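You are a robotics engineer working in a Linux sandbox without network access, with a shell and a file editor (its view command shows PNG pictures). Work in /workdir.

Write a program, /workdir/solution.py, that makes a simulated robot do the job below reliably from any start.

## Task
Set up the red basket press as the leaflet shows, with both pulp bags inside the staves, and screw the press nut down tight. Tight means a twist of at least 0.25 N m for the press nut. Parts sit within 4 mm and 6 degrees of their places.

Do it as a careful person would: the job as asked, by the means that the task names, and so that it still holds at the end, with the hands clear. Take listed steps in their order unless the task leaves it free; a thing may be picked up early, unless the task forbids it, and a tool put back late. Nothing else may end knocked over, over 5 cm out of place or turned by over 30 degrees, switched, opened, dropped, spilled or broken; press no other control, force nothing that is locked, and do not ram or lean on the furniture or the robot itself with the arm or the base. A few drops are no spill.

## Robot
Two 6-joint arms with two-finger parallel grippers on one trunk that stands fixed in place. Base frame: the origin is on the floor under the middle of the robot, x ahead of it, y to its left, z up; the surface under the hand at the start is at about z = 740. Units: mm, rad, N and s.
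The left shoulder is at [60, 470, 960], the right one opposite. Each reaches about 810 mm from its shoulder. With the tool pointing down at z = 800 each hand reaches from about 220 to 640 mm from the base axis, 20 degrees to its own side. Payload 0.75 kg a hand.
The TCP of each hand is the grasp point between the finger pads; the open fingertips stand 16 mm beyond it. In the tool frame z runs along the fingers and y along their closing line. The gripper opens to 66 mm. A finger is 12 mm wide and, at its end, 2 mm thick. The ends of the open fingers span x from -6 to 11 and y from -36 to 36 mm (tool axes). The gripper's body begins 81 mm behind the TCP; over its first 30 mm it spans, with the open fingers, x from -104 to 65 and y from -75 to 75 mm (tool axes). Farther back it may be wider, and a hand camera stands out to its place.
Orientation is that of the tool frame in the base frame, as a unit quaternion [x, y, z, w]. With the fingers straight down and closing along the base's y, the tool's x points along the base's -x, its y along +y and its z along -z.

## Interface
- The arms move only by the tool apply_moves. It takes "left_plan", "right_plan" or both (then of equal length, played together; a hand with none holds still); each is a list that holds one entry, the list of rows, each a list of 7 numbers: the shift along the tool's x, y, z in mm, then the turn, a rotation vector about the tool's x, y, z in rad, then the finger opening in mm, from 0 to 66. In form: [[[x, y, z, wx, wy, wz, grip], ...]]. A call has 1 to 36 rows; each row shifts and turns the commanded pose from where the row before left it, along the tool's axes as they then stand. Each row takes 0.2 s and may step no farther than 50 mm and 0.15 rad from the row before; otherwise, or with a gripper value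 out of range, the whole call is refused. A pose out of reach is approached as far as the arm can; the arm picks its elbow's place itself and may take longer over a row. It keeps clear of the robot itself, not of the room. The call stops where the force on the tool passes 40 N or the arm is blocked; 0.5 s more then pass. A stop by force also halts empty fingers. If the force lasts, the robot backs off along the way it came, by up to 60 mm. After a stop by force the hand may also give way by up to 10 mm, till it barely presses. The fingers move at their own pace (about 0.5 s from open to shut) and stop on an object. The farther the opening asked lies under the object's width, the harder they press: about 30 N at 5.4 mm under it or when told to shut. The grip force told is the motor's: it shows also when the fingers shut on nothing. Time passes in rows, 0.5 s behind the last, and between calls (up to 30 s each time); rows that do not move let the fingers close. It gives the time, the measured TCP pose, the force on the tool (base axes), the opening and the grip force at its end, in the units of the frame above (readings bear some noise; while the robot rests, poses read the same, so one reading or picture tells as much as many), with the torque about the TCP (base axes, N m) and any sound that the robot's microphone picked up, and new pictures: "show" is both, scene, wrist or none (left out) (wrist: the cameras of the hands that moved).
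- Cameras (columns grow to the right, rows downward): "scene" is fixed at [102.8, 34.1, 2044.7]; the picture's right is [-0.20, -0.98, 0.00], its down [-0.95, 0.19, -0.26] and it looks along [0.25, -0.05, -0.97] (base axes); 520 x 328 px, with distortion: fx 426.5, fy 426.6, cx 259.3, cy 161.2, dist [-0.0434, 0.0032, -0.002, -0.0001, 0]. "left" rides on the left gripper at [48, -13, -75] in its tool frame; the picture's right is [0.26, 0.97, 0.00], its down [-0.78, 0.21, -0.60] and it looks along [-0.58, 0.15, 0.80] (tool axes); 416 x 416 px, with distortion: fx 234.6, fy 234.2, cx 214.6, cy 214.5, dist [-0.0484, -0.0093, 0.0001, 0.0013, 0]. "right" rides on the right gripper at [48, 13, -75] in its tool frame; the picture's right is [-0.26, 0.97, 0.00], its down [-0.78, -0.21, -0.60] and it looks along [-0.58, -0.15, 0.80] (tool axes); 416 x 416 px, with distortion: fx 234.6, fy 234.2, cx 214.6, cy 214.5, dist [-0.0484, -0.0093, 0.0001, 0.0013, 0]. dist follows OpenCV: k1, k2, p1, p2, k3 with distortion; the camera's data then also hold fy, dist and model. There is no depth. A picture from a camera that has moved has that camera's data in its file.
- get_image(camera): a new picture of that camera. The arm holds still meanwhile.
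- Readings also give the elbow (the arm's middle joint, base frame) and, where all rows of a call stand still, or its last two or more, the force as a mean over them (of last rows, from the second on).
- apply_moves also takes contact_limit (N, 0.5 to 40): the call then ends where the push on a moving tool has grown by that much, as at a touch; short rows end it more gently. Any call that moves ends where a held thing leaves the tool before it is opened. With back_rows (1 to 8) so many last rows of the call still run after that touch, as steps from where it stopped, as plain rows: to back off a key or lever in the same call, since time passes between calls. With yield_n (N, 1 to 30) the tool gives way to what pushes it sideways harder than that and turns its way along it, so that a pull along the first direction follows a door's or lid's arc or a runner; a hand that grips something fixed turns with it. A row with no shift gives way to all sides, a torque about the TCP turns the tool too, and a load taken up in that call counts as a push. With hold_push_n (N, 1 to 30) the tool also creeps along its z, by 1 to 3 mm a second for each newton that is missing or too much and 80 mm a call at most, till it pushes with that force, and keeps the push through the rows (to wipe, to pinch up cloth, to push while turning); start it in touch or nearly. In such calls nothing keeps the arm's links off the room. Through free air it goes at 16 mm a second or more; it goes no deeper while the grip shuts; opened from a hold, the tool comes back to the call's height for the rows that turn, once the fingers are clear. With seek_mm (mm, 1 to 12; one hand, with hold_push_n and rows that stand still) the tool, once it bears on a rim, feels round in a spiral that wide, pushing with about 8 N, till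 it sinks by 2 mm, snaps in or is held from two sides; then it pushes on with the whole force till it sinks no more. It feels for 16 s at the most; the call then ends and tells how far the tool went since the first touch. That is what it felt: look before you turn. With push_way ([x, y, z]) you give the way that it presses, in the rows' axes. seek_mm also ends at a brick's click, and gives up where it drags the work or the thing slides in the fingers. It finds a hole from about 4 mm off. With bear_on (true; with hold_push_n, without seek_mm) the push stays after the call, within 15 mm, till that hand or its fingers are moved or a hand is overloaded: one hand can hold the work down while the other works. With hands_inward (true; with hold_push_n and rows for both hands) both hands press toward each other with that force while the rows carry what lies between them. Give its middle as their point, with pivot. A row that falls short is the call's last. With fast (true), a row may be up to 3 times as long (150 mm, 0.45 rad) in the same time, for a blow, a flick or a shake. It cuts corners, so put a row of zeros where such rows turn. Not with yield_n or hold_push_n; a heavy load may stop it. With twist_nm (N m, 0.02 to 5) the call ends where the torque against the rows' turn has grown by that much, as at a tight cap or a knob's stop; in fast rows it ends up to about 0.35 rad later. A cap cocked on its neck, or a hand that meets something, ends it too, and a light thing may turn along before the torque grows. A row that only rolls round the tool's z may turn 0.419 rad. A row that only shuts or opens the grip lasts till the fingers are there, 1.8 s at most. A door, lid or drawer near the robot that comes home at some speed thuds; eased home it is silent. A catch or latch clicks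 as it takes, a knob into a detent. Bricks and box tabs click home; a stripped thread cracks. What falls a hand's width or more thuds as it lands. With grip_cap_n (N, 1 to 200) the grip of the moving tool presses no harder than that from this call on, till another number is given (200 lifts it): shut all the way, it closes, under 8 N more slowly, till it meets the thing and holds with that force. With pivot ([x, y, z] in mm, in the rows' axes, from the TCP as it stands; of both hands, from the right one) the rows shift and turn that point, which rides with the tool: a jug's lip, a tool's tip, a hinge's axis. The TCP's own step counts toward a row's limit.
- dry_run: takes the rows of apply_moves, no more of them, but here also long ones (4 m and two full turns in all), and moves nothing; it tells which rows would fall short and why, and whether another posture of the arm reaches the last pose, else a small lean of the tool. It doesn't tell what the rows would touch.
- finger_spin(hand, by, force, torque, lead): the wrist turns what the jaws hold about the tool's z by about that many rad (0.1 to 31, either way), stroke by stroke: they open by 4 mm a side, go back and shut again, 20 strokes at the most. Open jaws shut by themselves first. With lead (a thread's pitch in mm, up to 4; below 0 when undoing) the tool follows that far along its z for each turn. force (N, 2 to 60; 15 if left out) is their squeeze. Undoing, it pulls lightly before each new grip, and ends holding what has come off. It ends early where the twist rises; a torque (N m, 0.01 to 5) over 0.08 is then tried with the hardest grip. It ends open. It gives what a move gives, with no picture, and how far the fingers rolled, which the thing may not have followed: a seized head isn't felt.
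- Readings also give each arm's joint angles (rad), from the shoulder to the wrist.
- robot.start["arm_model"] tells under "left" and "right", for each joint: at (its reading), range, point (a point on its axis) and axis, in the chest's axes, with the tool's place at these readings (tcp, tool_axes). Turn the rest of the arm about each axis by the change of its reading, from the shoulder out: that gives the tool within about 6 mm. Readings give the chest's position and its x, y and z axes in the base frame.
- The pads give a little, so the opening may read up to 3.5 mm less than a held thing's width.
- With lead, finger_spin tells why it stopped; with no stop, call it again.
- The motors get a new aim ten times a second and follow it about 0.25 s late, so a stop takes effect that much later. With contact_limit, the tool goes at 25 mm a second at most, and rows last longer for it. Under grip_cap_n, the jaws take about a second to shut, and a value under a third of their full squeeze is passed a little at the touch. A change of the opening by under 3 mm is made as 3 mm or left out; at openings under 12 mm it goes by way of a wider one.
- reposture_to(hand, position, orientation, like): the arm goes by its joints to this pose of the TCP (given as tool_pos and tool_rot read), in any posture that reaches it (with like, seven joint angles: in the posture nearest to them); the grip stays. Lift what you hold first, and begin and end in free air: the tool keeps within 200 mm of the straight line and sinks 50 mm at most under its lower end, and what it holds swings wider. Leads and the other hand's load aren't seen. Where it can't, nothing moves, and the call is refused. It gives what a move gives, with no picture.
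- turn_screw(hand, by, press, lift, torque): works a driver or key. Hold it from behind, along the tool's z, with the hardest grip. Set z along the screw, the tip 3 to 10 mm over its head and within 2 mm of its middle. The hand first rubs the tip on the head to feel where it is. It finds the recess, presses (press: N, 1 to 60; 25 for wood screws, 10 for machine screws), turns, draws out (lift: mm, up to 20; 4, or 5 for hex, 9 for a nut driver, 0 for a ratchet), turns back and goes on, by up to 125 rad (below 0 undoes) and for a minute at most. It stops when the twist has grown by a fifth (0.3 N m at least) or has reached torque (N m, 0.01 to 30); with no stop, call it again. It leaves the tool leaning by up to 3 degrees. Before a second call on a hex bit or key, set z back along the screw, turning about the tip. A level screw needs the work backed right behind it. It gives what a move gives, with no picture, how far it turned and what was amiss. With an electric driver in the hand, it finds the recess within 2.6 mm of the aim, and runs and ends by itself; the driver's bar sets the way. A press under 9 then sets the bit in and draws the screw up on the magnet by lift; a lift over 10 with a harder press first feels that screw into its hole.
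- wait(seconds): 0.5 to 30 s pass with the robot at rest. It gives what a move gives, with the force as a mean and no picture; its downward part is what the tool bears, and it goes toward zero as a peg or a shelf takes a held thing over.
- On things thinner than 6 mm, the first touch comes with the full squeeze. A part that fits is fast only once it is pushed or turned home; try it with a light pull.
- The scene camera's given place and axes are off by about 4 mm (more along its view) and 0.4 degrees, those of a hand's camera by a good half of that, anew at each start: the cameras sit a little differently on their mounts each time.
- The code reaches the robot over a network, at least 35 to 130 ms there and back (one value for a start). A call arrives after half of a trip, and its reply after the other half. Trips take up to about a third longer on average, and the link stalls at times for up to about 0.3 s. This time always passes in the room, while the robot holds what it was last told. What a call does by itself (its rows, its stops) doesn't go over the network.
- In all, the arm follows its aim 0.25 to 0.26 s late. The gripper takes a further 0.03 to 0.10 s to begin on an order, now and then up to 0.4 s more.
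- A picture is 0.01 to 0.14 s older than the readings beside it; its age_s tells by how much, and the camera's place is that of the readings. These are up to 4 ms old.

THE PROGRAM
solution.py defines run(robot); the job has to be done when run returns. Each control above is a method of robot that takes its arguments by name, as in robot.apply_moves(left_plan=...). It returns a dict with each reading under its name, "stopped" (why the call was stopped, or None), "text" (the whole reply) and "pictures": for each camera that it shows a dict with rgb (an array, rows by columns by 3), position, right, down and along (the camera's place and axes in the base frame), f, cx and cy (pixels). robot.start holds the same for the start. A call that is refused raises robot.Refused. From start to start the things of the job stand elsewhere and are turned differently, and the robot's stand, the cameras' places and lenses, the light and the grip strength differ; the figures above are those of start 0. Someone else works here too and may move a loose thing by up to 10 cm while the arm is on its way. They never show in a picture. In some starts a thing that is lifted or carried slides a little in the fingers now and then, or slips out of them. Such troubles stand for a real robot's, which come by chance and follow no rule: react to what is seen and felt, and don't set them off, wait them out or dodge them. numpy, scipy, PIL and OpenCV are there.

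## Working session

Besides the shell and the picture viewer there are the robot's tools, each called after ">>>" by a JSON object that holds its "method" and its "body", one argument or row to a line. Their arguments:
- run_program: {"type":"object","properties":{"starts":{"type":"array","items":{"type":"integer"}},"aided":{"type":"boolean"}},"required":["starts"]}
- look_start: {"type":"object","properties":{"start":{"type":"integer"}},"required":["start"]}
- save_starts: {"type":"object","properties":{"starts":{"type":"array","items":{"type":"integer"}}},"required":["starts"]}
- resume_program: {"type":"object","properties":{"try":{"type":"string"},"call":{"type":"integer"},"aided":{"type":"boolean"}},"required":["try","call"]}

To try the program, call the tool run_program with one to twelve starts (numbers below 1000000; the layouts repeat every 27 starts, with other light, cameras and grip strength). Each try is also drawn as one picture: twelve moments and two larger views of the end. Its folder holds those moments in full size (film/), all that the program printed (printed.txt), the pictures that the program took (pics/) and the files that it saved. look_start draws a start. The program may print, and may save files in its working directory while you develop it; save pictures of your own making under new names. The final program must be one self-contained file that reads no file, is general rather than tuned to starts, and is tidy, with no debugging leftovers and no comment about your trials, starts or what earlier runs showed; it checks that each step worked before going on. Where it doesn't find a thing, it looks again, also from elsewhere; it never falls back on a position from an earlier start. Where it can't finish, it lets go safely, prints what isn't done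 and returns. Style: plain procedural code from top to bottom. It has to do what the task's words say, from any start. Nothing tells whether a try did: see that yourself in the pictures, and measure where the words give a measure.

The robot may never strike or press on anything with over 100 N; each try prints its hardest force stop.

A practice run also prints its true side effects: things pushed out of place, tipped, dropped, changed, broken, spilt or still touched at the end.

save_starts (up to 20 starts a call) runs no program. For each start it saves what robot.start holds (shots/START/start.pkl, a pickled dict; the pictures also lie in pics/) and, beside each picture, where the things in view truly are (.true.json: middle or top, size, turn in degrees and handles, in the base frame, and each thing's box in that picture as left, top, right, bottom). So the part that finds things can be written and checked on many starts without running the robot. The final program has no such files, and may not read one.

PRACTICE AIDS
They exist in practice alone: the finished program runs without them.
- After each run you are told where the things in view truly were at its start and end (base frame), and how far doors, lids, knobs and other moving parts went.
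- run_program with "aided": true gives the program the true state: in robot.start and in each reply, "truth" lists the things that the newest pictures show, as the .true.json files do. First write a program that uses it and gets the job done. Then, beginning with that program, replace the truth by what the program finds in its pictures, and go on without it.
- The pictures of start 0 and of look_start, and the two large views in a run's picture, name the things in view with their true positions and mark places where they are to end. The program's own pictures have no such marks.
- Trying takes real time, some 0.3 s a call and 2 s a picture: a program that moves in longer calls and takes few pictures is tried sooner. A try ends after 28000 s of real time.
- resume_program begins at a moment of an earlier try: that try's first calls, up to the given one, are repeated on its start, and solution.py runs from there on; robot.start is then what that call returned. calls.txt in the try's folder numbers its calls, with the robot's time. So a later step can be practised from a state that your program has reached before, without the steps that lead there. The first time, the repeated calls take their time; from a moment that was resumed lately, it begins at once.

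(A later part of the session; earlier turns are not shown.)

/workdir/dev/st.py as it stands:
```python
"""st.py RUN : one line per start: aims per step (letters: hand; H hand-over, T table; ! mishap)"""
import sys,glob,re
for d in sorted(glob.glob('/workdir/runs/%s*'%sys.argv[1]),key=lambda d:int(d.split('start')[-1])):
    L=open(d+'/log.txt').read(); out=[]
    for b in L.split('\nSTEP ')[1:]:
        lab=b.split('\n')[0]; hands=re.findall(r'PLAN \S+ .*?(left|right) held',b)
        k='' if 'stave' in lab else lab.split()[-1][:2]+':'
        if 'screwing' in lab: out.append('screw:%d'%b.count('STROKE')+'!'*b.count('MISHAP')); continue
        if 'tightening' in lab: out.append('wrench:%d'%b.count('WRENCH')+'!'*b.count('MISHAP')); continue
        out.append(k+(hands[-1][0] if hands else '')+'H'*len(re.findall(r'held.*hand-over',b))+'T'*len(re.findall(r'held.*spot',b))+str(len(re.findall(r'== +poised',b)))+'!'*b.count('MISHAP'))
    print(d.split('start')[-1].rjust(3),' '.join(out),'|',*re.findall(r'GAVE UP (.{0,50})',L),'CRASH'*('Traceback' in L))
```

>>> {"method": "run_program", "body": {
  "starts": [9,25,1,22]
}}

```text
start 9: the program ran to its end; ended at 1764 s after 790 calls; force stops 0; side effects: none; picture: runs/041_start9/film.png
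truly, at the start (base frame, mm): oak stave middle [381.0, 294.0, 803.0], turned -70.0 degrees; oak stave middle [398.0, 247.0, 803.0], turned -70.0 degrees; oak stave middle [416.0, 200.0, 803.0], turned -70.0 degrees; oak stave middle [443.0, 317.0, 803.0], turned -70.0 degrees; oak stave middle [460.0, 270.0, 803.0], turned -70.0 degrees; oak stave middle [478.0, 223.0, 803.0], turned -70.0 degrees; oak stave middle [505.0, 340.0, 803.0], turned -70.0 degrees; oak stave middle [522.0, 293.0, 803.0], turned -70.0 degrees; oak stave middle [540.0, 246.0, 803.0], turned -70.0 degrees; oak stave middle [567.0, 363.0, 803.0], turned -70.0 degrees; oak stave middle [584.0, 316.0, 803.0], turned -70.0 degrees; oak stave middle [601.0, 269.0, 803.0], turned -70.0 degrees; pulp bag middle [265.0, 247.0, 775.0], turned 105.0 degrees; pulp bag middle [303.0, -14.0, 775.0], turned -92.0 degrees; iron hoop middle [481.0, -218.0, 751.0], turned -21.0 degrees; pressing plate middle [311.0, -248.0, 765.0], turned -73.0 degrees
truly, at the end (base frame, mm): oak stave middle [422.0, 28.0, 825.0], turned 60.0 degrees; oak stave middle [414.0, 0.0, 825.0], turned 90.0 degrees; oak stave middle [470.0, 56.0, 825.0], turned 180.0 degrees; oak stave middle [442.0, 49.0, 825.0], turned 30.0 degrees; oak stave middle [442.0, -48.0, 825.0], turned 150.0 degrees; oak stave middle [498.0, -48.0, 825.0], turned -150.0 degrees; oak stave middle [519.0, 28.0, 825.0], turned -60.0 degrees; oak stave middle [519.0, -28.0, 825.0], turned -119.0 degrees; oak stave middle [422.0, -28.0, 825.0], turned -60.0 degrees; iron hoop middle [470.0, 1.0, 872.0], turned 143.0 degrees; pressing plate middle [470.0, 1.0, 865.0], turned -134.0 degrees; pressing block middle [471.0, 0.0, 902.0], turned 89.0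 degrees; thrust washer middle [469.0, 0.0, 917.0], turned -112.0 degrees; press nut middle [470.0, 0.0, 931.0], turned 175.0 degrees; pusher block middle [310.0, 625.0, 755.0], turned -90.0 degrees; wing nut middle [395.0, 615.0, 751.0], turned -90.0 degrees
The press is set up and its nut is tight.

start 25: the program ran to its end; ended at 1401 s after 644 calls; force stops 0; side effects: none; picture: runs/041_start25/film.png
truly, at the start (base frame, mm): oak stave middle [309.0, 327.0, 803.0], turned -98.0 degrees; oak stave middle [302.0, 278.0, 803.0], turned -98.0 degrees; oak stave middle [295.0, 228.0, 803.0], turned -98.0 degrees; oak stave middle [375.0, 318.0, 803.0], turned -98.0 degrees; oak stave middle [367.0, 269.0, 803.0], turned -98.0 degrees; oak stave middle [360.0, 219.0, 803.0], turned -98.0 degrees; oak stave middle [440.0, 309.0, 803.0], turned -98.0 degrees; oak stave middle [433.0, 259.0, 803.0], turned -98.0 degrees; oak stave middle [426.0, 210.0, 803.0], turned -98.0 degrees; oak stave middle [505.0, 299.0, 803.0], turned -98.0 degrees; oak stave middle [498.0, 250.0, 803.0], turned -98.0 degrees; oak stave middle [491.0, 200.0, 803.0], turned -98.0 degrees; pulp bag middle [590.0, 125.0, 775.0], turned -109.0 degrees; pulp bag middle [325.0, 91.0, 775.0], turned 0.0 degrees; iron hoop middle [519.0, -159.0, 751.0], turned 46.0 degrees; pressing plate middle [338.0, -172.0, 765.0], turned -45.0 degrees
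truly, at the end (base frame, mm): oak stave middle [421.0, -28.0, 825.0], turned 120.0 degrees; oak stave middle [519.0, -28.0, 825.0], turned -119.0 degrees; oak stave middle [525.0, 0.0, 825.0], turned -90.0 degrees; oak stave middle [518.0, 28.0, 825.0], turned 120.0 degrees; oak stave middle [442.0, -48.0, 825.0], turned 150.0 degrees; iron hoop middle [468.0, -2.0, 872.0], turned -3.0 degrees; pressing plate middle [471.0, 1.0, 865.0], turned -115.0 degrees; pressing block middle [471.0, 1.0, 902.0], turned -75.0 degrees; thrust washer middle [471.0, 1.0, 917.0], turned -98.0 degrees; press nut middle [434.0, -8.0, 872.0], turned 147.0 degrees; pusher block middle [310.0, 625.0, 755.0], turned -90.0 degrees; wing nut middle [395.0, 615.0, 751.0], turned -90.0 degrees; wing nut middle [460.0, 615.0, 751.0], turned -90.0 degrees; washer rest middle [458.0, -357.0, 751.0], turned -111.0 degrees; stave holder middle [395.0, 265.0, 755.0], turned -98.0 degrees; washer rest middle [445.0, 735.0, 751.0], turned -90.0 degrees
Not done: the nut and all that follows, because the nut was not found.

start 1: the program ran to its end; ended at 2422 s after 1126 calls; force stops 0; side effects: none; picture: runs/041_start1/film.png
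truly, at the start (base frame, mm): oak stave middle [329.0, 205.0, 803.0], turned -94.0 degrees; oak stave middle [325.0, 155.0, 803.0], turned -94.0 degrees; oak stave middle [321.0, 105.0, 803.0], turned -94.0 degrees; oak stave middle [395.0, 200.0, 803.0], turned -94.0 degrees; oak stave middle [391.0, 150.0, 803.0], turned -94.0 degrees; oak stave middle [387.0, 100.0, 803.0], turned -94.0 degrees; oak stave middle [460.0, 195.0, 803.0], turned -94.0 degrees; oak stave middle [456.0, 145.0, 803.0], turned -94.0 degrees; oak stave middle [453.0, 95.0, 803.0], turned -94.0 degrees; oak stave middle [526.0, 190.0, 803.0], turned -94.0 degrees; oak stave middle [522.0, 140.0, 803.0], turned -94.0 degrees; oak stave middle [518.0, 90.0, 803.0], turned -94.0 degrees; pulp bag middle [352.0, -37.0, 775.0], turned 169.0 degrees; pulp bag middle [397.0, -171.0, 775.0], turned -94.0 degrees; iron hoop middle [511.0, -324.0, 751.0], turned -97.0 degrees; pressing plate middle [361.0, -298.0, 765.0], turned 69.0 degrees
truly, at the end (base frame, mm): oak stave middle [568.0, -128.0, 825.0], turned -120.0 degrees; oak stave middle [492.0, -148.0, 825.0], turned 150.0 degrees; oak stave middle [568.0, -72.0, 825.0], turned -60.0 degrees; oak stave middle [492.0, -51.0, 825.0], turned -150.0 degrees; oak stave middle [575.0, -100.0, 825.0], turned -90.0 degrees; oak stave middle [548.0, -148.0, 825.0], turned -150.0 degrees; oak stave middle [464.0, -100.0, 825.0], turned -90.0 degrees; oak stave middle [520.0, -44.0, 825.0], turned -180.0 degrees; oak stave middle [520.0, -156.0, 825.0], turned -179.0 degrees; oak stave middle [472.0, -128.0, 825.0], turned 120.0 degrees; pulp bag middle [546.0, -100.0, 805.0], turned -89.0 degrees; pulp bag middle [495.0, -100.0, 805.0],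 turned 90.0 degrees; iron hoop middle [520.0, -98.0, 872.0], turned 128.0 degrees; pressing plate middle [519.0, -100.0, 865.0], turned 24.0 degrees; pressing block middle [521.0, -100.0, 902.0], turned 90.0 degrees; thrust washer middle [521.0, -100.0, 917.0], turned 160.0 degrees
Not done: screwing the nut down tight and all that follows, because the nut was not found.

start 22: the program ran to its end; ended at 1789 s after 847 calls; force stops 0; side effects: none; picture: runs/041_start22/film.png
truly, at the start (base frame, mm): oak stave middle [402.0, 276.0, 803.0], turned -87.0 degrees; oak stave middle [404.0, 226.0, 803.0], turned -87.0 degrees; oak stave middle [406.0, 176.0, 803.0], turned -87.0 degrees; oak stave middle [468.0, 279.0, 803.0], turned -87.0 degrees; oak stave middle [470.0, 229.0, 803.0], turned -87.0 degrees; oak stave middle [472.0, 179.0, 803.0], turned -87.0 degrees; oak stave middle [534.0, 282.0, 803.0], turned -87.0 degrees; oak stave middle [536.0, 232.0, 803.0], turned -87.0 degrees; oak stave middle [538.0, 182.0, 803.0], turned -87.0 degrees; oak stave middle [600.0, 285.0, 803.0], turned -87.0 degrees; oak stave middle [602.0, 235.0, 803.0], turned -87.0 degrees; oak stave middle [604.0, 185.0, 803.0], turned -87.0 degrees; pulp bag middle [372.0, 28.0, 775.0], turned -60.0 degrees; pulp bag middle [347.0, -102.0, 775.0], turned 118.0 degrees; iron hoop middle [562.0, -224.0, 751.0], turned 100.0 degrees; pressing plate middle [386.0, -225.0, 765.0], turned -173.0 degrees
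truly, at the end (base frame, mm): oak stave middle [568.0, -78.0, 825.0], turned -120.0 degrees; oak stave middle [520.0, 6.0, 825.0], turned 0.0 degrees; oak stave middle [576.0, -50.0, 825.0], turned -90.0 degrees; oak stave middle [492.0, -1.0, 825.0], turned -150.0 degrees; oak stave middle [471.0, -22.0, 825.0], turned -120.0 degrees; oak stave middle [568.0, -22.0, 825.0], turned -60.0 degrees; oak stave middle [548.0, -98.0, 825.0], turned -150.0 degrees; oak stave middle [472.0, -78.0, 825.0], turned -60.0 degrees; oak stave middle [520.0, -106.0, 825.0], turned -180.0 degrees; oak stave middle [464.0, -50.0, 825.0], turned -90.0 degrees; iron hoop middle [519.0, -49.0, 872.0], turned -155.0 degrees; pressing plate middle [520.0, -49.0, 865.0], turned 143.0 degrees; pressing block middle [520.0, -49.0, 902.0], turned 90.0 degrees; thrust washer middle [519.0, -50.0, 917.0], turned -106.0 degrees; press nut middle [520.0, -50.0, 931.0], turned -168.0 degrees; pusher block middle [360.0, 575.0, 755.0], turned -90.0 degrees
The press is set up and its nut is tight.
```

```bash
cd /workdir; python dev/st.py 041; for s in 9 25 1 22; do echo == $s; grep -E "MISHAP|END" runs/041_start$s/log.txt | cut -c1-140; done
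```

```text
  1 ba:r1 ba:r1 l1 rH1 l1 rH1 r1 rH1 rH1 rH1 r1 r1 r3 rH1 ho:r1 pl:r1 bl:r1 wa:r1 nu:r1 screw:48!!!!!! | the nut was not found 
  9 ba:l1 ba:l1 rH1 rH1 l1 l1 rHH1! l1 l1 l1 l1 l1 l1 l1 ho:r1 pl:r1 bl:r1 wa:r1 nu:r1 screw:25 | 
 22 ba:r1 ba:rT1 rH1! rH1 l1 l1 l1 rH1 rH1 rH1 l2 rH1 l2 rH1 ho:r1 pl:r1 bl:r1 wa:r1 nu:r1 screw:25 | 
 25 ba:lT1 ba:rT1 rH1 rH1 l1 l1 l1! l1 l1 l1 lT1 l1 l2 l1 ho:r1 pl:r1! bl:r1 wa:r1 nu:r1! | the nut was not found 
== 9
MISHAP #202 the stave 10 is not in the hand as it was
END calls 790 real 1625 cpu 198
== 25
MISHAP #240 the stave 11 is not in the hand as it was
MISHAP #502 the fingers did not shut on the plate
MISHAP #613 the nut is not where it was let go
END calls 644 real 1375 cpu 203
== 1
MISHAP #850 the nut does not go down its thread and get tight
MISHAP #897 the nut does not go down its thread and get tight
MISHAP #952 the nut does not go down its thread and get tight
MISHAP #1000 the nut does not go down its thread and get tight
MISHAP #1049 the nut does not go down its thread and get tight
MISHAP #1094 the nut does not go down its thread and get tight
END calls 1126 real 2186 cpu 322
== 22
MISHAP #110 the stave 5 is not in the hand as it was
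END calls 847 real 1659 cpu 189
```

```bash
cd /workdir; awk '/STEP the nut/{f=1} f' runs/041_start25/log.txt | grep -v "move#.*gap [0-9.]*  $" | sed 's/  */ /g; s/\[ /[/g; s/ \]/]/g' | cut -c1-150 | head -70
```

```text
STEP the nut
PLAN #583 nut right pick cost 1.4 t30 z22 w27
 travel right 2 [0.31 0.78 1.35 -0.61 0.94 1.68]
 picture #585 ['right']
 fit right base None
 fit right rack None
 fit right hoop None
 fit right plate None
 fit right nut n=210 sh=0.48 m=0.76 s=1.2 [-2.25 0.07 -0.83 -0.13 0.01 -0.04] sw 0.03 
 settle right 0 [2.13 2.61 3.26]
 settle right 1 [-0.71 0.6 -0.18]
 settle right 0 [-1.01 -1.78 -1.44]
 settle right 1 [0.25 1.19 0.13]
 move#591 right 2 lag [6.7 9.3 1.8 2.4 3. 1.4] at [594. -403.1 770.3] F [-1.3 -1.2 3.4] gap 27.2 {'grip_cap_n': 200} 
 shut right nut 27.2 27.86089706308983 [0.73 0.8 -0.57 -0. -0. -0.] 33.8
 picture #593 ['right']
 fit right base None
 fit right rack None
 fit right hoop None
 fit right plate None
 fit right nut n=206 sh=0.40 m=0.80 s=0.6 [0.05 0.3 -0.62 -0.25 0.62 -0.27] sw 0.13 
 fit right nut n=207 sh=0.40 m=0.79 s=0.4 [0.09 0.32 -0.67 -0.28 0.65 -0.29] sw 0.14 
PLAN #593 nut right held cost 0.0 t31 z22 w27
 travel right 2 [0.83 0.61 1.04 0.15 0.93 -0.29]
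 picture #595 ['right']
 fit right base None
 fit right rack n=171 sh=0.30 m=0.69 s=1.9 [-2.09 -0.14 -0.14 -0.05 0.2 0.05] sw -0.06 
 fit right hoop n=166 sh=0.27 m=0.81 s=6.8 [1.04 0.31 1.39 0.12 -0.22 0.17] sw 0.09 
 fit right plate n=62 sh=0.15 m=0.70 s=0.1 [0.01 0.04 -0.02 -0. 0.01 0.02] sw 0.01 
 fit right nut n=198 sh=0.38 m=0.78 s=0.2 [-0.02 -0.07 0.06 -0.12 -0.14 0.06] sw 0.12 
 fit right nut n=197 sh=0.38 m=0.78 s=0.2 [-0.02 -0.06 0.07 -0.08 -0.14 0.09] sw 0.11 
 settle right 0 [1.92 3.02 2.]
 settle right 0 [-0.03 0.8 0.64]
 picture #598 ['right']
 fit right base None
 fit right rack n=169 sh=0.30 m=0.62 s=1.9 [-0.76 0.01 0.13 -0.01 0.06 0.04] sw -0.21 
 fit right hoop n=150 sh=0.25 m=0.82 s=0.8 [-0.04 -0.06 -0.28 -0.02 0.01 0.] sw 0.04 
 fit right plate n=46 sh=0.11 m=0.77 s=0.1 [-0.01 0.04 -0.01 0. -0. 0.01] sw 0.00 
 fit right nut n=208 sh=0.40 m=0.80 s=0.2 [0.01 0.02 0. 0.09 -0.03 0.] sw 0.14 
== sighted [0.4 -0.9 15.6 -0.1 -0. 0.] sd [0.34 0.3 0.33 0.35 0.36 0.4]
 picture #600 ['left']
 fit left base n=15 sh=0.02 m=0.72 s=0.8 [-1.02 0.62 -0.54 0.1 0.14 -0.06] sw -0.01 NO
 fit left rack None
 fit left hoop n=200 sh=0.40 m=0.73 s=4.0 [-1.84 -0.44 -0.14 -0.18 0.29 -0.18] sw 0.09 
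 fit left plate n=53 sh=0.14 m=0.57 s=1.0 [0.1 0.21 -0.1 0.01 -0. 0.02] sw -0.07 
 fit left nut n=132 sh=0.37 m=0.70 s=1.3 [-0.38 0.04 0.29 0.14 0.15 0.23] sw 0.12 
== sighted [-0.4 -0.7 14.2 -0.3 0.4 0.2] sd [0.25 0.27 0.24 0.26 0.26 0.25]
 settle right 0 [-1.84 -1.26 0.67]
 settle right 1 [-0.24 -0.01 0.98]
== poised [0.2 0. 12. -0.2 0.5 0.3] sd [0.42 0.43 0.46 0.28 0.28 0.26]
== stirred [0.6 0.9 11.7 0.6 -0.5 0.3] sd [0.49 0.5 0.54 0.28 0.28 0.27]
== turned [-0.5 -1.6 12.3 0.3 -0.1 -60.4] sd [0.95 0.76 0.9 0.33 0.32 0.31]
 picture #609 ['right']
 fit right base None
 fit right rack None
 fit right hoop n=92 sh=0.17 m=0.79 s=2.0 [-0.3 -1. 0.2 -0.14 0.05 -0.02] sw 0.15 
 fit right plate n=26 sh=0.07 m=0.48 s=3.0 [0.27 -0.04 -0.12 0.01 -0.02 0.01] sw -0.43 NO
 fit right nut n=219 sh=0.50 m=0.18 s=3.1 [-0.55 0.07 -0.59 -1.39 0.82 6.5] sw 0.16 NO
 picture #611 ['right']
 fit right base n=55 sh=0.06 m=0.72 s=1.7 [0.68 1.41 0.19 0.17 -0.09 0.06] sw -0.01 
 fit right rack None
 fit right hoop n=171 sh=0.38 m=0.76 s=9.9 [0.07 -1.05 0.08 -0.04 0.06 -0.22] sw 0.10 
 fit right plate n=59 sh=0.18 m=0.40 s=1.5 [0.2 0.15 -0.09 0.02 -0.01 0.02] sw -0.09 NO
 fit right nut n=158 sh=0.50 m=0.32 s=3.3 [-0.11 0.17 -0.38 3.43 -1.79 2.63] sw -0.05 NO
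 picture #613 ['left']
 fit left base n=35 sh=0.04 m=0.70 s=0.0 [-0.02 -0.07 0.05 -0.01 0. -0.] sw 0.04 
 fit left rack None
 fit left hoop n=146 sh=0.35 m=0.65 s=4.7 [-0.57 -1.04 -0.2 -0.06 0.03 -0.17] sw 0.10 
 fit left plate n=49 sh=0.15 m=0.52 s=2.8 [0.22 0.12 -0.38 0.04 -0.01 0.05] sw -0.13 NO
 fit left nut n=135 sh=0.46 m=0.28 s=6.7 [-0. -0.31 3.92 2.54 0.33 -4.89] sw 0.23 NO
```

```bash
cd /workdir; awk '/STEP the nut/{f=1} f' runs/041_start1/log.txt | grep -E "^(==|NUT|STROKE|TURNING|MISHAP|PLAN|STEP)| shut" | sed 's/  */ /g; s/\[ /[/g; s/ \]/]/g' | cut -c1-130 | head -60
```

```text
STEP the nut
PLAN #558 nut right pick cost 1.1 t20 z22 w27
 shut right nut 27.4 27.97665983266357 [0.62 -0.57 0.53 0. 0. -0.] 19.9
PLAN #569 nut right held cost 0.0 t21 z23 w27
== sighted [-0.8 1. 16.2 -0. 0.3 -0.] sd [0.32 0.26 0.36 0.38 0.4 0.36]
== sighted [-1.3 0.9 14.8 -0.1 0.5 0.2] sd [0.3 0.23 0.28 0.32 0.36 0.32]
== poised [0.5 -0.3 12. 0.1 -0.2 0.3] sd [0.49 0.45 0.48 0.33 0.37 0.33]
== stirred [0.4 0.1 11.1 0.3 -0.5 0.4] sd [0.52 0.49 0.52 0.33 0.37 0.33]
== turned [0.3 -0.1 11.1 0.4 -0.3 -27.] sd [0.85 0.78 0.82 0.37 0.39 0.35]
== seated [-0.1 0.3 10.1 0.7 2.4 -80.4] sd [0.45 0.91 0.44 0.83 0.72 1.14]
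STEP screwing the nut down tight
TURNING right cost 4.8 tilt 35 w 59 sweep 90 [0.5 0.7 1. 0.63 1.23 -1.29]
NUT [-0.06 -0.12 190.36 -0.04 -0.02 -112.44]
TURNING right cost 5.3 tilt 35 w 59 sweep 90 [0.58 0.51 1.33 0.44 0.78 -0.74]
NUT [0.03 -0.05 190.58 0.04 0.06 -112.46]
STROKE -90 True 57.4 [0.09, 0.01, 0.1] 
TURNING right cost 5.3 tilt 35 w 59 sweep 90 [0.58 0.51 1.34 0.44 0.77 -0.74]
NUT [-0.04 -0.07 190.09 0.01 -0.23 157.25]
STROKE -90 True 57.0 [0.09, 0.03, 0.11] 
TURNING right cost 5.2 tilt 35 w 59 sweep 90 [0.58 0.51 1.34 0.45 0.77 -0.74]
NUT [-0.08 -0.11 189.7 0.11 -0.04 67.36]
STROKE -90 True 57.4 [0.2, -0.06, 0.07] 
TURNING right cost 5.2 tilt 35 w 59 sweep 90 [0.58 0.51 1.34 0.45 0.77 -0.74]
NUT [-0.05 -0.13 189.25 0.06 -0.03 -24.31]
STROKE -91 True 57.4 [0.12, 0.0, 0.11] 
TURNING right cost 5.8 tilt 35 w 59 sweep 90 [0.59 0.5 1.35 0.42 0.74 -0.69]
NUT [0.1 -0.08 188.82 0.05 0.19 -114.13]
STROKE -90 True 57.4 [0.08, 0.0, 0.11] 
TURNING right cost 5.5 tilt 35 w 59 sweep 90 [0.59 0.5 1.35 0.44 0.76 -0.71]
NUT [-0.02 -0.08 188.3 -0.07 -0.25 155.93]
STROKE -90 True 57.4 [0.19, -0.05, 0.1] 
TURNING right cost 5.5 tilt 35 w 59 sweep 90 [0.59 0.5 1.35 0.43 0.75 -0.7]
NUT [0.05 -0.07 187.87 0.02 -0. 65.7]
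STROKE -91 True 57.4 [0.29, -0.09, 0.07] 
TURNING right cost 5.7 tilt 35 w 59 sweep 90 [0.59 0.5 1.35 0.42 0.74 -0.69]
NUT [-0.03 -0.05 187.55 -0.04 -0.04 -24.93]
STROKE -90 True 57.4 [-0.14, 0.1, 0.1] 
TURNING right cost 5.7 tilt 35 w 59 sweep 90 [0.59 0.5 1.35 0.42 0.74 -0.69]
NUT [-0.04 -0.05 187. 0.11 0.07 -115.02]
STROKE -90 True 57.4 [0.18, -0.03, 0.07] 
TURNING right cost 5.6 tilt 35 w 59 sweep 90 [0.59 0.5 1.36 0.43 0.74 -0.69]
NUT [0.03 -0.08 186.64 -0.11 -0.07 155.05]
STROKE -89 True 57.4 [-0.05, 0.08, 0.11] 
TURNING right cost 5.5 tilt 35 w 59 sweep 90 [0.59 0.5 1.36 0.43 0.74 -0.7]
NUT [-0. -0.1 186.21 0.13 -0.1 65.38]
STROKE -90 True 57.8 [0.16, -0.08, 0.04] 
TURNING right cost 5.6 tilt 35 w 59 sweep 90 [0.59 0.5 1.36 0.43 0.74 -0.69]
NUT [-0.03 -0.08 185.81 0.11 -0.02 -24.7]
STROKE -90 True 57.4 [0.16, -0.13, 0.11] 
TURNING right cost 5.6 tilt 35 w 59 sweep 90 [0.59 0.5 1.36 0.42 0.73 -0.69]
NUT [-0.01 -0.06 185.33 0.12 0.07 -115.25]
STROKE -90 True 57.4 [0.08, 0.02, 0.06] 
TURNING right cost 5.5 tilt 35 w 59 sweep 90 [0.59 0.5 1.36 0.43 0.74 -0.7]
NUT [0.04 -0.02 184.93 -0.03 -0.03 155.07]
STROKE -90 True 57.8 [0.18, -0.01, 0.05] 
TURNING right cost 5.6 tilt 35 w 59 sweep 90 [0.59 0.5 1.36 0.42 0.73 -0.69]
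NUT [0.03 -0.05 184.43 0.06 -0.1 64.69]
STROKE -90 True 57.8 [-0.03, -0.03, 0.09] 
TURNING right cost 5.5 tilt 35 w 59 sweep 90 [0.59 0.5 1.36 0.43 0.73 -0.7]
NUT [0.06 -0.06 184.1 0.07 0.06 -24.97]
```

View /workdir/runs/041_start1/film.png

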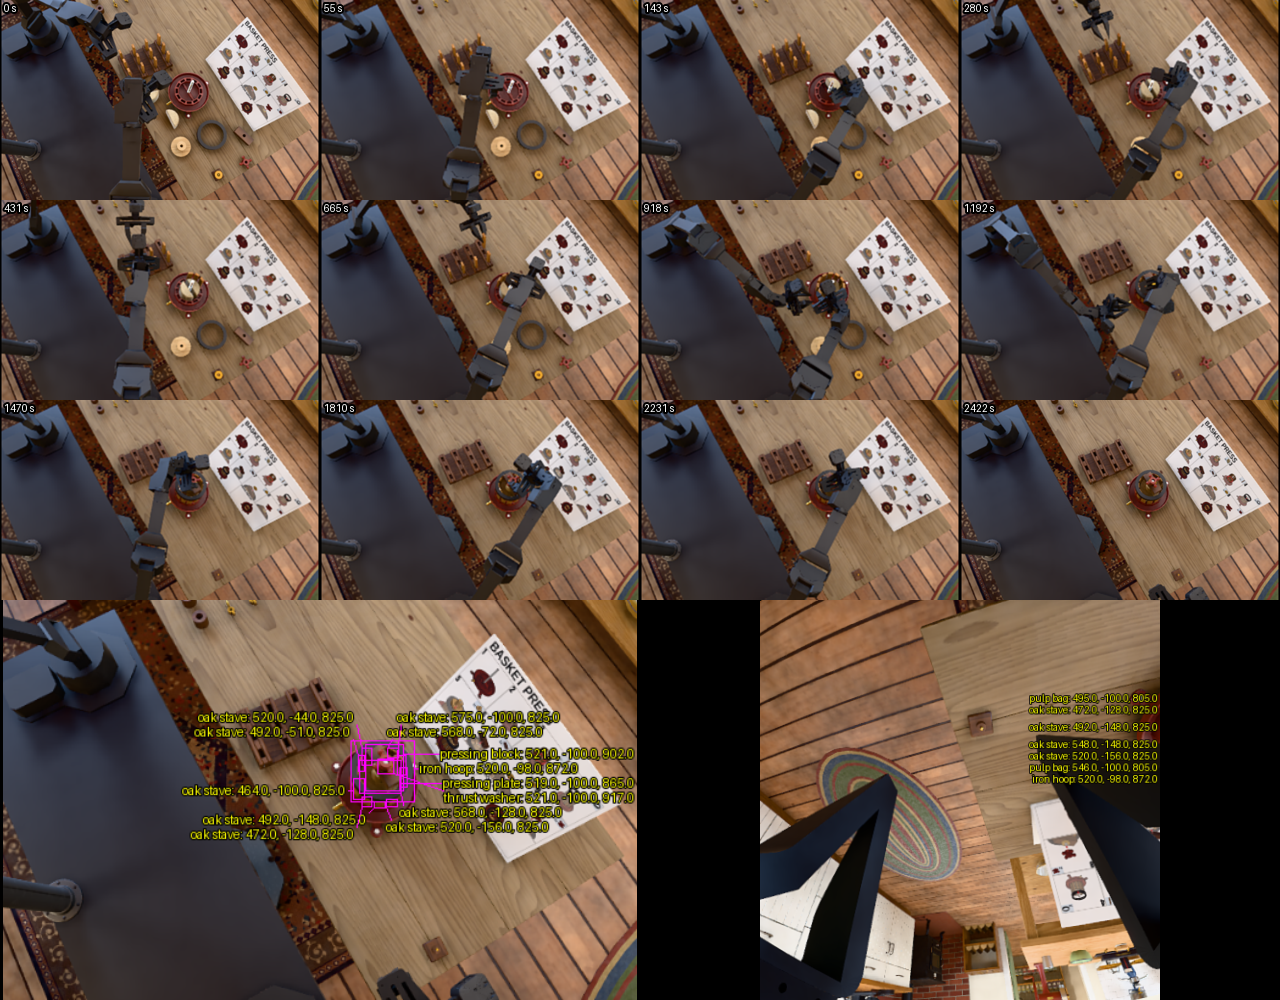

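```bash
cd /workdir; awk '/STEP screwing/{f=1} f' runs/041_start1/log.txt | grep -E "^(==|NUT|STROKE|TURNING|MISHAP|PLAN|STEP)| shut" | sed 's/  */ /g; s/\[ /[/g; s/ \]/]/g' | cut -c1-130 | sed -n '66,110p'; for s in 9 22; do echo; awk '/STEP screwing/{f=1} f' runs/041_start$s/log.txt | grep -E "^(==|NUT|STROKE|TURNING|MISHAP|PLAN|STEP)| shut" | sed 's/  */ /g; s/\[ /[/g; s/ \]/]/g' | cut -c1-130 | tail -14; done
```

```text
STROKE -90 True 57.4 [0.19, -0.05, 0.07] 
TURNING right cost 5.6 tilt 35 w 59 sweep 90 [0.59 0.51 1.36 0.45 0.75 -0.75]
NUT [0.09 -0.04 181.39 -0.04 -0.14 156.92]
STROKE -90 True 57.8 [-0.02, 0.07, 0.02] 
TURNING right cost 6.0 tilt 35 w 59 sweep 90 [0.59 0.51 1.36 0.45 0.74 -0.74]
NUT [0.03 -0.11 180.95 0.06 -0.07 65.91]
STROKE -90 True 57.4 [-0.05, 0.08, 0.07] 
TURNING right cost 6.4 tilt 40 w 27 sweep 90 [0.47 0.8 0.84 0.69 1.4 -1.45]
NUT [-0.04 -0.08 180.37 0.21 -0.02 -23.26]
STROKE -90 True 25.5 [0.04, 0.09, 0.13] 
TURNING right cost 6.6 tilt 40 w 27 sweep 90 [0.47 0.81 0.82 0.69 1.42 -1.46]
NUT [0.05 -0.01 180.22 0.28 0.1 -81.24]
TURNING right cost 5.5 tilt 29 w 27 sweep 75 [0.64 0.5 1.31 0.2 0.78 -0.31]
NUT [0.07 -0.11 180.33 0.14 -0.1 -81.21]
STROKE -56 False 0.0 [-0.02, 0.03, -0.09] stopped in row 16 (right hand): the held thing left the tool; the comm
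TURNING right cost 2.2 tilt 29 w 27 sweep 90 [0.55 0.63 1.09 0.46 1.1 -1.03]
NUT [-0.11 -0.12 180.44 -0.14 0.46 -174.61]
TURNING right cost 5.9 tilt 25 w 59 sweep 90 [0.57 0.72 0.94 0.4 1.25 -1.09]
NUT [-0.1 -0.12 180.14 0.11 0.48 -174.73]
STROKE -46 False 36.9 [-0.5, -0.09, -0.47] stopped in row 12 (right hand): the torque grew by the amount asked; t
TURNING right cost 2.2 tilt 29 w 27 sweep 90 [0.54 0.67 1.01 0.49 1.19 -1.13]
NUT [-0.19 -0.1 180.34 -0.01 0.45 -175.2]
TURNING right cost 6.1 tilt 25 w 59 sweep 90 [0.57 0.72 0.95 0.39 1.24 -1.08]
NUT [-0.01 -0. 180.36 0.02 0.4 -175.15]
STROKE -47 False 36.9 [-0.59, -0.19, -0.46] stopped in row 13 (right hand): the torque grew by the amount asked; t
TURNING right cost 2.2 tilt 29 w 27 sweep 90 [0.54 0.66 1.03 0.48 1.17 -1.11]
NUT [-0.04 -0.02 180.31 -0.01 0.35 -176.6]
MISHAP #850 the nut does not go down its thread and get tight
TURNING right cost 5.4 tilt 25 w 59 sweep 90 [0.57 0.71 0.96 0.39 1.22 -1.05]
NUT [0.01 -0.12 180.38 0. 0.31 -176.72]
STROKE -45 False 29.3 [-0.52, 0.3, -0.5] stopped in row 11 (right hand): the torque grew by the amount asked; t
TURNING right cost 2.2 tilt 29 w 27 sweep 90 [0.54 0.67 1.02 0.48 1.19 -1.12]
NUT [-0.08 0.02 180.26 0.06 0.35 -176.04]
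TURNING right cost 6.2 tilt 25 w 59 sweep 90 [0.57 0.71 0.95 0.39 1.23 -1.06]
NUT [-0.03 -0.08 180.32 0.12 0.49 -176.03]
STROKE -47 False 28.1 [-1.09, 0.82, -0.42] stopped in row 13 (right hand): the torque grew by the amount asked; t
TURNING right cost 2.2 tilt 29 w 27 sweep 90 [0.54 0.65 1.04 0.48 1.16 -1.1]
NUT [-0.11 0. 180.23 0.07 0.19 -178.82]
TURNING right cost 6.4 tilt 25 w 59 sweep 90 [0.57 0.7 0.98 0.38 1.2 -1.02]
NUT [-0.04 -0.11 180.41 -0.04 0.4 -179.]
STROKE -30 False 42.9 [-0.08, 0.24, -0.37] stopped in row 9 (right hand): the torque grew by the amount asked; th
TURNING right cost 4.8 tilt 29 w 27 sweep 90 [0.53 0.76 0.85 0.51 1.36 -1.28]
NUT [-0.01 -0.11 180.33 0.13 0.35 -178.33]
TURNING right cost 6.1 tilt 20 w 59 sweep 90 [0.6 0.74 0.89 0.29 1.28 -0.96]
NUT [0.02 -0.06 180.51 -0.13 0.4 -178.36]

TURNING right cost 4.4 tilt 40 w 27 sweep 90 [0.71 0.73 0.99 0.58 1.05 -1.16]
NUT [0.28 0.01 181.02 -0.12 0.13 -132.19]
STROKE -90 True 27.4 [0.22, 0.07, 0.1] 
TURNING right cost 4.3 tilt 40 w 27 sweep 90 [0.72 0.71 1.02 0.57 1.02 -1.13]
NUT [0.32 0.03 180.44 0.06 -0.12 137.11]
STROKE -90 True 27.4 [-0.18, 0.04, 0.09] 
TURNING right cost 4.4 tilt 40 w 27 sweep 90 [0.72 0.7 1.03 0.57 1. -1.13]
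NUT [0.22 0.01 180.12 -0.04 -0.07 48.17]
STROKE -74 True 25.5 [-0.12, 0.06, -0.2] stopped in row 19 (right hand): the torque grew by the amount asked; t
NUT [-0.09 0.05 179.78 -0.13 -0.29 -3.49]
TURNING right cost 11.8 tilt 54 w 59 sweep 15 [0.64 0.8 1.03 0.94 1.1 -1.57]
NUT [0.19 -0.11 179.78 -0.02 0.16 -3.11]
STROKE -2 True 55.3 [0.05, -0.03, -0.18] stopped in row 3 (right hand): the torque grew by the amount asked; th
NUT [0.15 -0.07 179.83 0.01 0.09 -5.62]

TURNING right cost 5.1 tilt 40 w 27 sweep 90 [0.56 0.76 0.92 0.64 1.16 -1.16]
NUT [0.08 -0.04 181.02 0.22 0.29 -133.05]
STROKE -89 True 27.3 [0.04, 0.05, 0.11] 
TURNING right cost 5.4 tilt 40 w 27 sweep 90 [0.56 0.77 0.9 0.65 1.17 -1.17]
NUT [0.04 -0.06 180.55 0.12 -0.2 137.82]
STROKE -91 True 27.3 [0.22, 0.09, 0.08] 
TURNING right cost 5.2 tilt 40 w 27 sweep 90 [0.56 0.76 0.91 0.65 1.17 -1.17]
NUT [0.08 -0.02 180.12 0.1 -0.07 47.4]
STROKE -53 True 25.8 [-0.19, -0.13, -0.42] stopped in row 14 (right hand): the torque grew by the amount asked; t
NUT [0.06 -0.25 180.18 -0.1 -0.13 14.63]
TURNING right cost 12.0 tilt 40 w 59 sweep 15 [0.79 0.57 1.3 -0.26 0.6 0.42]
NUT [-0.01 -0.1 180.05 -0.03 -0.2 14.97]
STROKE -6 True 56.3 [-0.03, 0.03, -0.17] stopped in row 4 (right hand): the torque grew by the amount asked; th
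NUT [-0.08 -0.18 180.11 0.13 -0.25 11.98]
```

```bash
cd /workdir; python dev/ov.py 041_start25 -w 400 598 600 609 611; awk '/STEP the nut/{f=1} f' runs/041_start25/log.txt | grep -E "move#(60[0-9])" | sed 's/  */ /g; s/\[ /[/g; s/ \]/]/g' | cut -c1-150; for s in 9 22; do awk '/STEP the nut/{f=1} f' runs/041_start$s/log.txt | grep -E "^==" | sed 's/  */ /g; s/\[ /[/g; s/ \]/]/g' | cut -c1-60; done
```

```text
 move#601 right 7 lag [5.1 14. -7.5 3.5 6.8 -8.4] at [468.2 -1.9 963.2] F [0.7 0.3 3.3] gap 27.4 
 move#602 right 7 lag [7.8 4.6 8. -3.2 -9.3 -1.9] at [467.1 -2.8 962.9] F [3.1 1.4 2.] gap 27.2 
 move#603 right 3 lag [6.4 11.1 3.5 -1.9 -0.5 -3.9] at [467.1 -2. 962.4] F [3.2 2.4 5.3] gap 27.2 
 move#604 right 3 lag [6.5 17. 5.5 -0. -2.5 -3.9] at [467.3 -2.2 962.7] F [0.9 0.6 5.7] gap 27.4 
 move#605 right 14 lag [5.8 22.9 -7.4 -0.7 16. -0.4] at [466.9 -2.3 962.5] F [3.4 4.1 6.] gap 27.4 
 move#606 right 26 lag [3.5 24.3 -17. 1.6 1.9 -4.5] at [466.6 -5.9 963.1] F [-1.5 -3.6 1.1] gap 27.4 
 move#607 right 2 lag [2.6 6.1 -0.2 -1.8 -0.7 1.] at [466.8 -5. 961.9] F [0.7 1.7 0.3] gap 45.4 
 move#608 right 6 lag [2.5 16.2 -27.2 -1. 10.7 -5.4] at [465.7 -5.2 987.4] F [-2.8 -5.2 -1.2] gap 45.4 
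== sighted [-0.1 -0.3 16.3 -0.2 0.2 0.2] sd [0.35 0.29 0.33 
== sighted [-0.8 -0.4 14.5 -0.3 0.4 0.3] sd [0.28 0.25 0.24 
== poised [0.5 -0.1 14.2 0.1 -0.1 0.] sd [0.44 0.43 0.47 0.2
== stirred [0.7 0. 14. 1.1 -0.8 0.3] sd [0.5 0.49 0.54 0.29 
== turned [0.2 0.8 13.2 0. -0.6 -60.3] sd [0.96 0.76 0.9 0.3
== seated [-0. 0.2 10.1 0. -0.4 -61.7] sd [0.41 0.32 0.47 0.
== sighted [-0.6 -0.8 15.2 0.2 0. -0.2] sd [0.33 0.29 0.3 0.
== sighted [-2.5 -1.7 13.5 -0.1 0.6 -0.] sd [0.27 0.29 0.23 
== poised [0.2 0.4 13.5 0.3 -0.1 -0.1] sd [0.36 0.38 0.36 0.
== stirred [0.7 0.4 10.9 0.7 -0.3 0.3] sd [0.42 0.44 0.44 0.
== turned [0.9 0.3 10.4 -0.2 0.1 -60.6] sd [0.93 0.75 0.91 0
== seated [0.1 -0.1 10.4 -0.1 -0.3 -56.3] sd [0.4 0.28 0.41 
```

View /workdir/tmp/m.png

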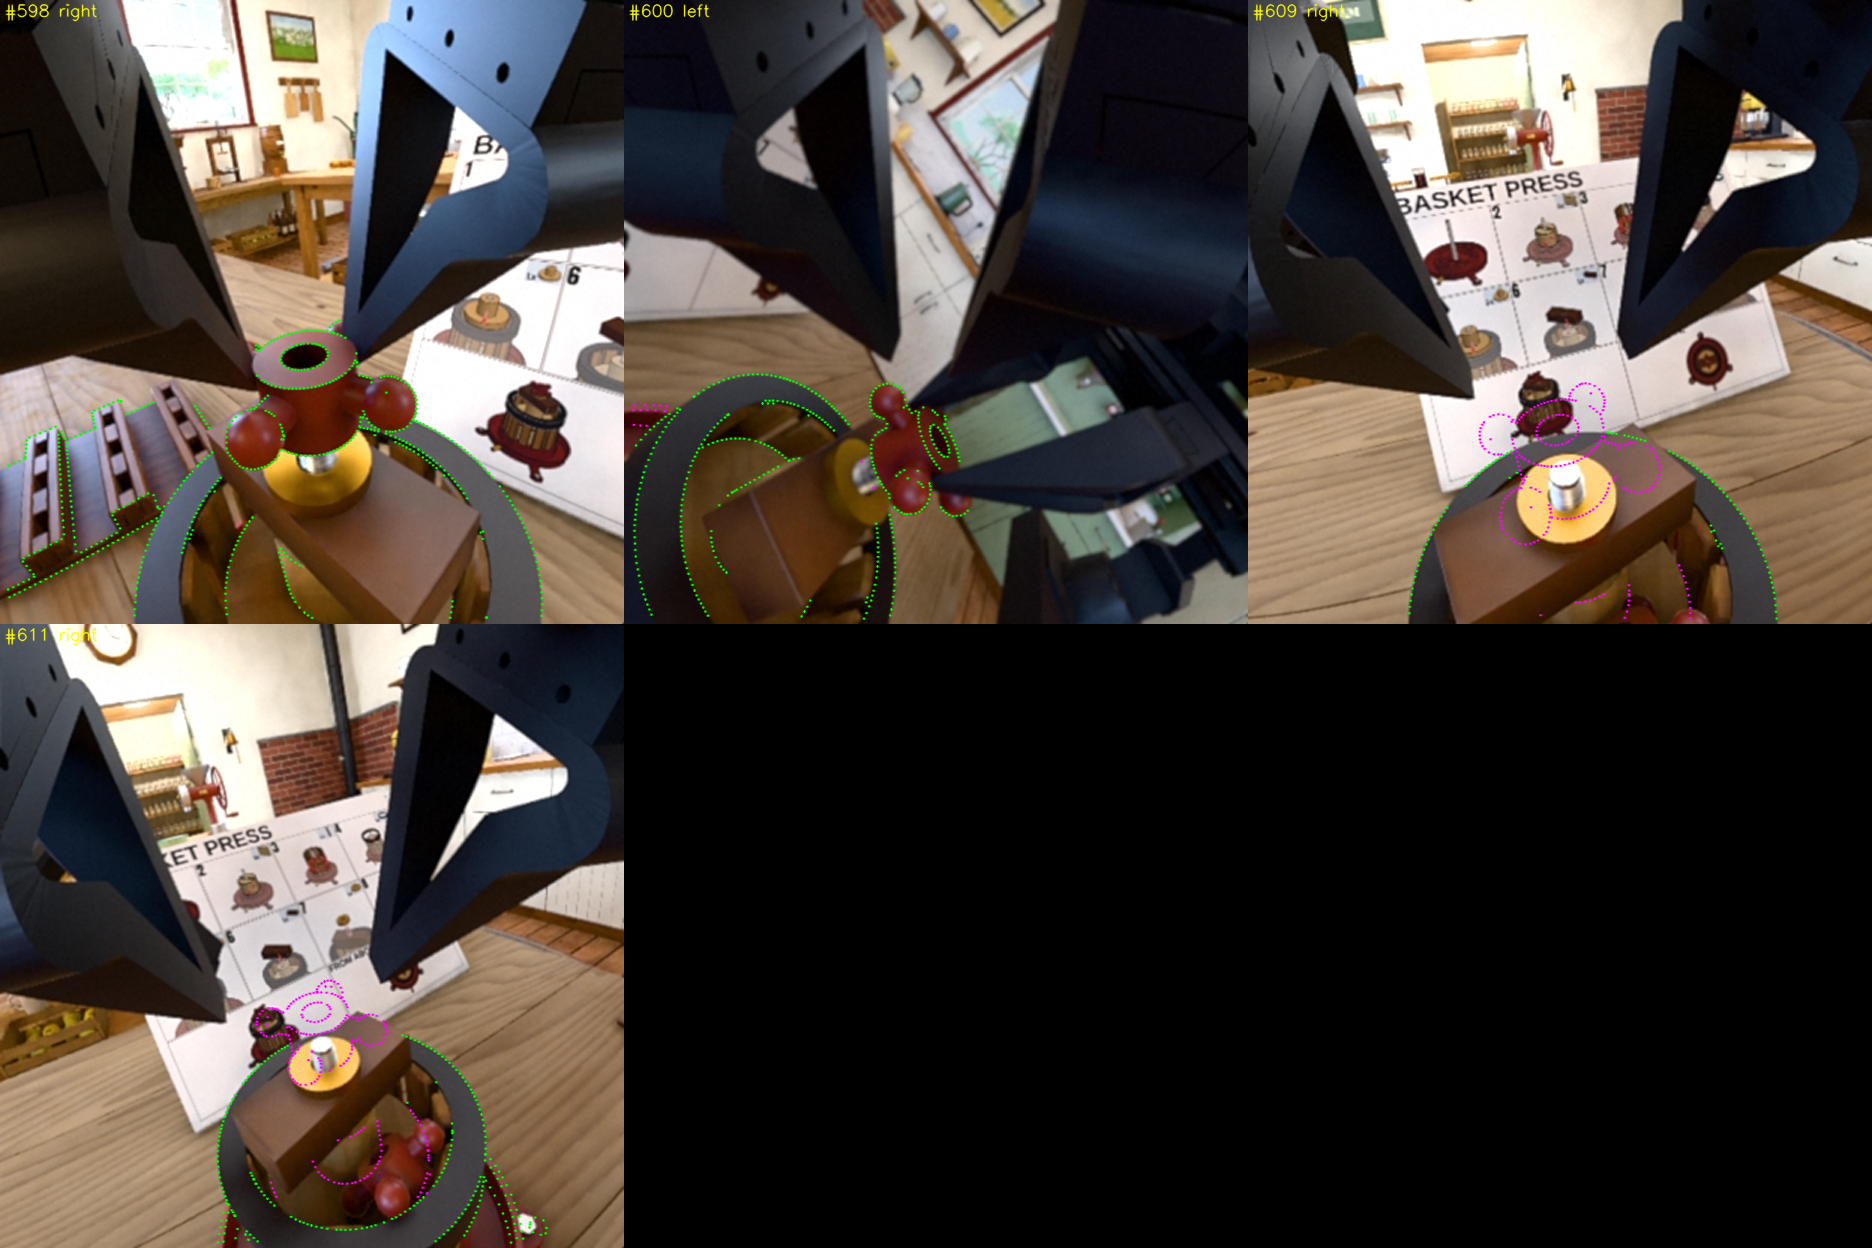

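```bash
cd /workdir; for d in runs/03[2-9]* runs/04*; do if grep -q "== *turned" $d/log.txt; then echo $d; grep -B14 -A22 -m1 "== *turned" $d/log.txt | grep -E "^== *(poised|stirred|turned|seated)|MISHAP|NUT" | sed 's/  */ /g; s/\[ /[/g; s/ \]/]/g; s/sd.*//' | tr '\n' ' '; echo; fi; done; cat dev/ov.py | head -40; cat dev/m8.py
```

```text
runs/032_start10
== poised [0.1 -0.3 11.9 0. -0.2 -0.1]  == stirred [0.3 0.1 11.5 0.9 -0.1 -0.2]  == turned [-0. 0.4 11.3 0.7 -0.1 -90.1]  == seated [0.2 -0.4 9.8 0. -0.2 -88.5]  NUT True [0.06 -0.15 189.94 -0.08 0.07 -43.2] 
runs/032_start12
== poised [0.4 0.3 12.5 0.1 -0. -0.1]  == stirred [0.9 1.2 11.5 0.8 -0.6 0.2]  == turned [1.6 -0.7 11.2 0.4 -0.4 -89.7]  == seated [-0.1 -0.1 10.6 0. 0.1 -94.4]  NUT True [0.09 -0.34 190.24 0.2 0.05 -79.41] 
runs/032_start15
== poised [-0.3 -0.1 12.1 0. -0.1 0.2]  == stirred [0.5 -0.4 10.4 -0.1 -1. -0.]  == turned [-0.1 0.1 10.2 0. 0.2 -90.4]  == seated [-0.1 0. 10.3 -0.2 -0. -90.1]  NUT True [-0.07 -0.11 190.09 0.05 0.07 -134.9] 
runs/032_start21
== poised [0.1 0.7 13.8 -0. -0.1 0.1]  == stirred [0.5 0. 10.7 0. -0.7 0.]  == turned [-0.3 0.9 10.8 -0.1 -0.1 -90.2]  == seated [0.3 0.4 10.4 -0.3 0.1 -92.4]  NUT True [0.09 0.05 190.21 -0.22 0.06 -137.12] 
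runs/036_start10
== poised [2. -1.4 14.6 0.1 -0. 0.1]  == stirred [0.7 0.5 10.8 0.5 -0.5 -0.1]  == turned [0.7 0.2 11. 0.1 -0.3 -30.]  == seated [-0.1 -0.2 10.4 0.1 -0.3 -30.6]  NUT [0.02 -0.05 189.89 -0.11 0.13 -30.18] 
runs/037_start21
== poised [-1.4 1.7 13.6 -0. -0. 0.1]  == stirred [-0.7 3.4 13.3 0.9 -0.4 0.1]  == turned [1. -0.1 12.3 0.4 -0.2 -30.4]  == seated [0.8 -0.2 10.5 0.2 -0. -34.2]  
runs/041_start1
== poised [0.5 -0.3 12. 0.1 -0.2 0.3]  == stirred [0.4 0.1 11.1 0.3 -0.5 0.4]  == turned [0.3 -0.1 11.1 0.4 -0.3 -27.]  
runs/041_start22
== poised [0.2 0.4 13.5 0.3 -0.1 -0.1]  == stirred [0.7 0.4 10.9 0.7 -0.3 0.3]  == turned [0.9 0.3 10.4 -0.2 0.1 -60.6]  == seated [0.1 -0.1 10.4 -0.1 -0.3 -56.3]  NUT [-0.07 -0.14 190.25 0.17 0.01 -41.41] 
runs/041_start25
== poised [0.2 0. 12. -0.2 0.5 0.3]  == stirred [0.6 0.9 11.7 0.6 -0.5 0.3]  == turned [-0.5 -1.6 12.3 0.3 -0.1 -60.4]  
runs/041_start9
== poised [0.5 -0.1 14.2 0.1 -0.1 0.]  == stirred [0.7 0. 14. 1.1 -0.8 0.3]  == turned [0.2 0.8 13.2 0. -0.6 -60.3]  == seated [-0. 0.2 10.1 0. -0.4 -61.7]  NUT [0.09 -0.35 189.98 0.27 -0.08 -46.77] 
"""ov.py RUN [-s scale] [-c cols] [-z name] calls... : fits drawn on the pictures (green ok, red not); -z zooms on that thing"""
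import sys,pickle,glob,cv2,numpy as np
from PIL import Image
a=sys.argv[1:];run=glob.glob('/workdir/runs/'+a.pop(0)+'*')[0];o=dict(s=1.5,c=3,z=None,w=200,raw=0)
while a and a[0].startswith('-'): k=a.pop(0)[1:];v=a.pop(0);o[k]=v if k=='z' else float(v)
log,fits=pickle.load(open(run+'/calls.pkl','rb'))
calls=[c for c,n,k,r in log if n=='get_image'];files=[f for f in sorted(glob.glob(run+'/pics/*.png'),key=lambda f:int(f.split('/')[-1].split('_')[0])) if not f.split('/')[-1].startswith('000_')][-len(calls):]
ims=[]
for c in map(int,a) if a else calls:
    f=files[calls.index(c)];rgb=np.array(Image.open(f).convert('RGB'));F=[x for x in fits if x[0]==c];sc=o['s'];off=np.zeros(2)
    if o['z']:
        Z=[x for x in F if x[2].startswith(o['z'])]
        if Z:
            w=int(o['w']);m=(Z[-1][3].min(0)+Z[-1][3].max(0))/2;off=np.clip(m-w/2,0,np.array(rgb.shape[1::-1])-w).astype(int);rgb=rgb[off[1]:off[1]+w,off[0]:off[0]+w]
    im=cv2.resize(rgb,None,fx=sc,fy=sc,interpolation=cv2.INTER_CUBIC)
    if not o['raw']:
      for _,cam,name,uv,ok in F:
        for u in uv-off: cv2.circle(im,(int((u[0]+.5)*sc*8-4),int((u[1]+.5)*sc*8-4)),5,(0,255,0) if ok else (255,0,255),-1,cv2.LINE_AA,3)
    if 'scene' not in f: im=np.ascontiguousarray(im[::-1,::-1])
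    cv2.putText(im,'#%d %s'%(c,f.split('_')[-1][:-4]),(4,16),0,.55,(255,255,0),1,cv2.LINE_AA);ims.append(im)
cols=int(o['c']);h=max(i.shape[0] for i in ims);w=max(i.shape[1] for i in ims);W=np.zeros((h*((len(ims)+cols-1)//cols),w*min(cols,len(ims)),3),np.uint8)
for k,i in enumerate(ims): W[k//cols*h:k//cols*h+i.shape[0],k%cols*w:k%cols*w+i.shape[1]]=i
Image.fromarray(W).save('/workdir/tmp/m.png')
def rest(robot):
    resume(robot, CK)
    todo = [(name, advance, [name], shift(z=z)) for name, z in (('hoop', 121), ('plate', 100), ('block', 150), ('washer', 174), ('nut', NUT_SEAT)) if name not in NOW['seated']]
    for label, *step in todo + [('screwing', screw_down)]:
        log('STEP', label); persist(*step); checkpoint('step')
    stand_back()
CK = 'XX'
def run(robot): traced(robot, rest)grep: runs/033_start6/log.txt: No such file or directory
grep: runs/034_start6/log.txt: No such file or directory
```

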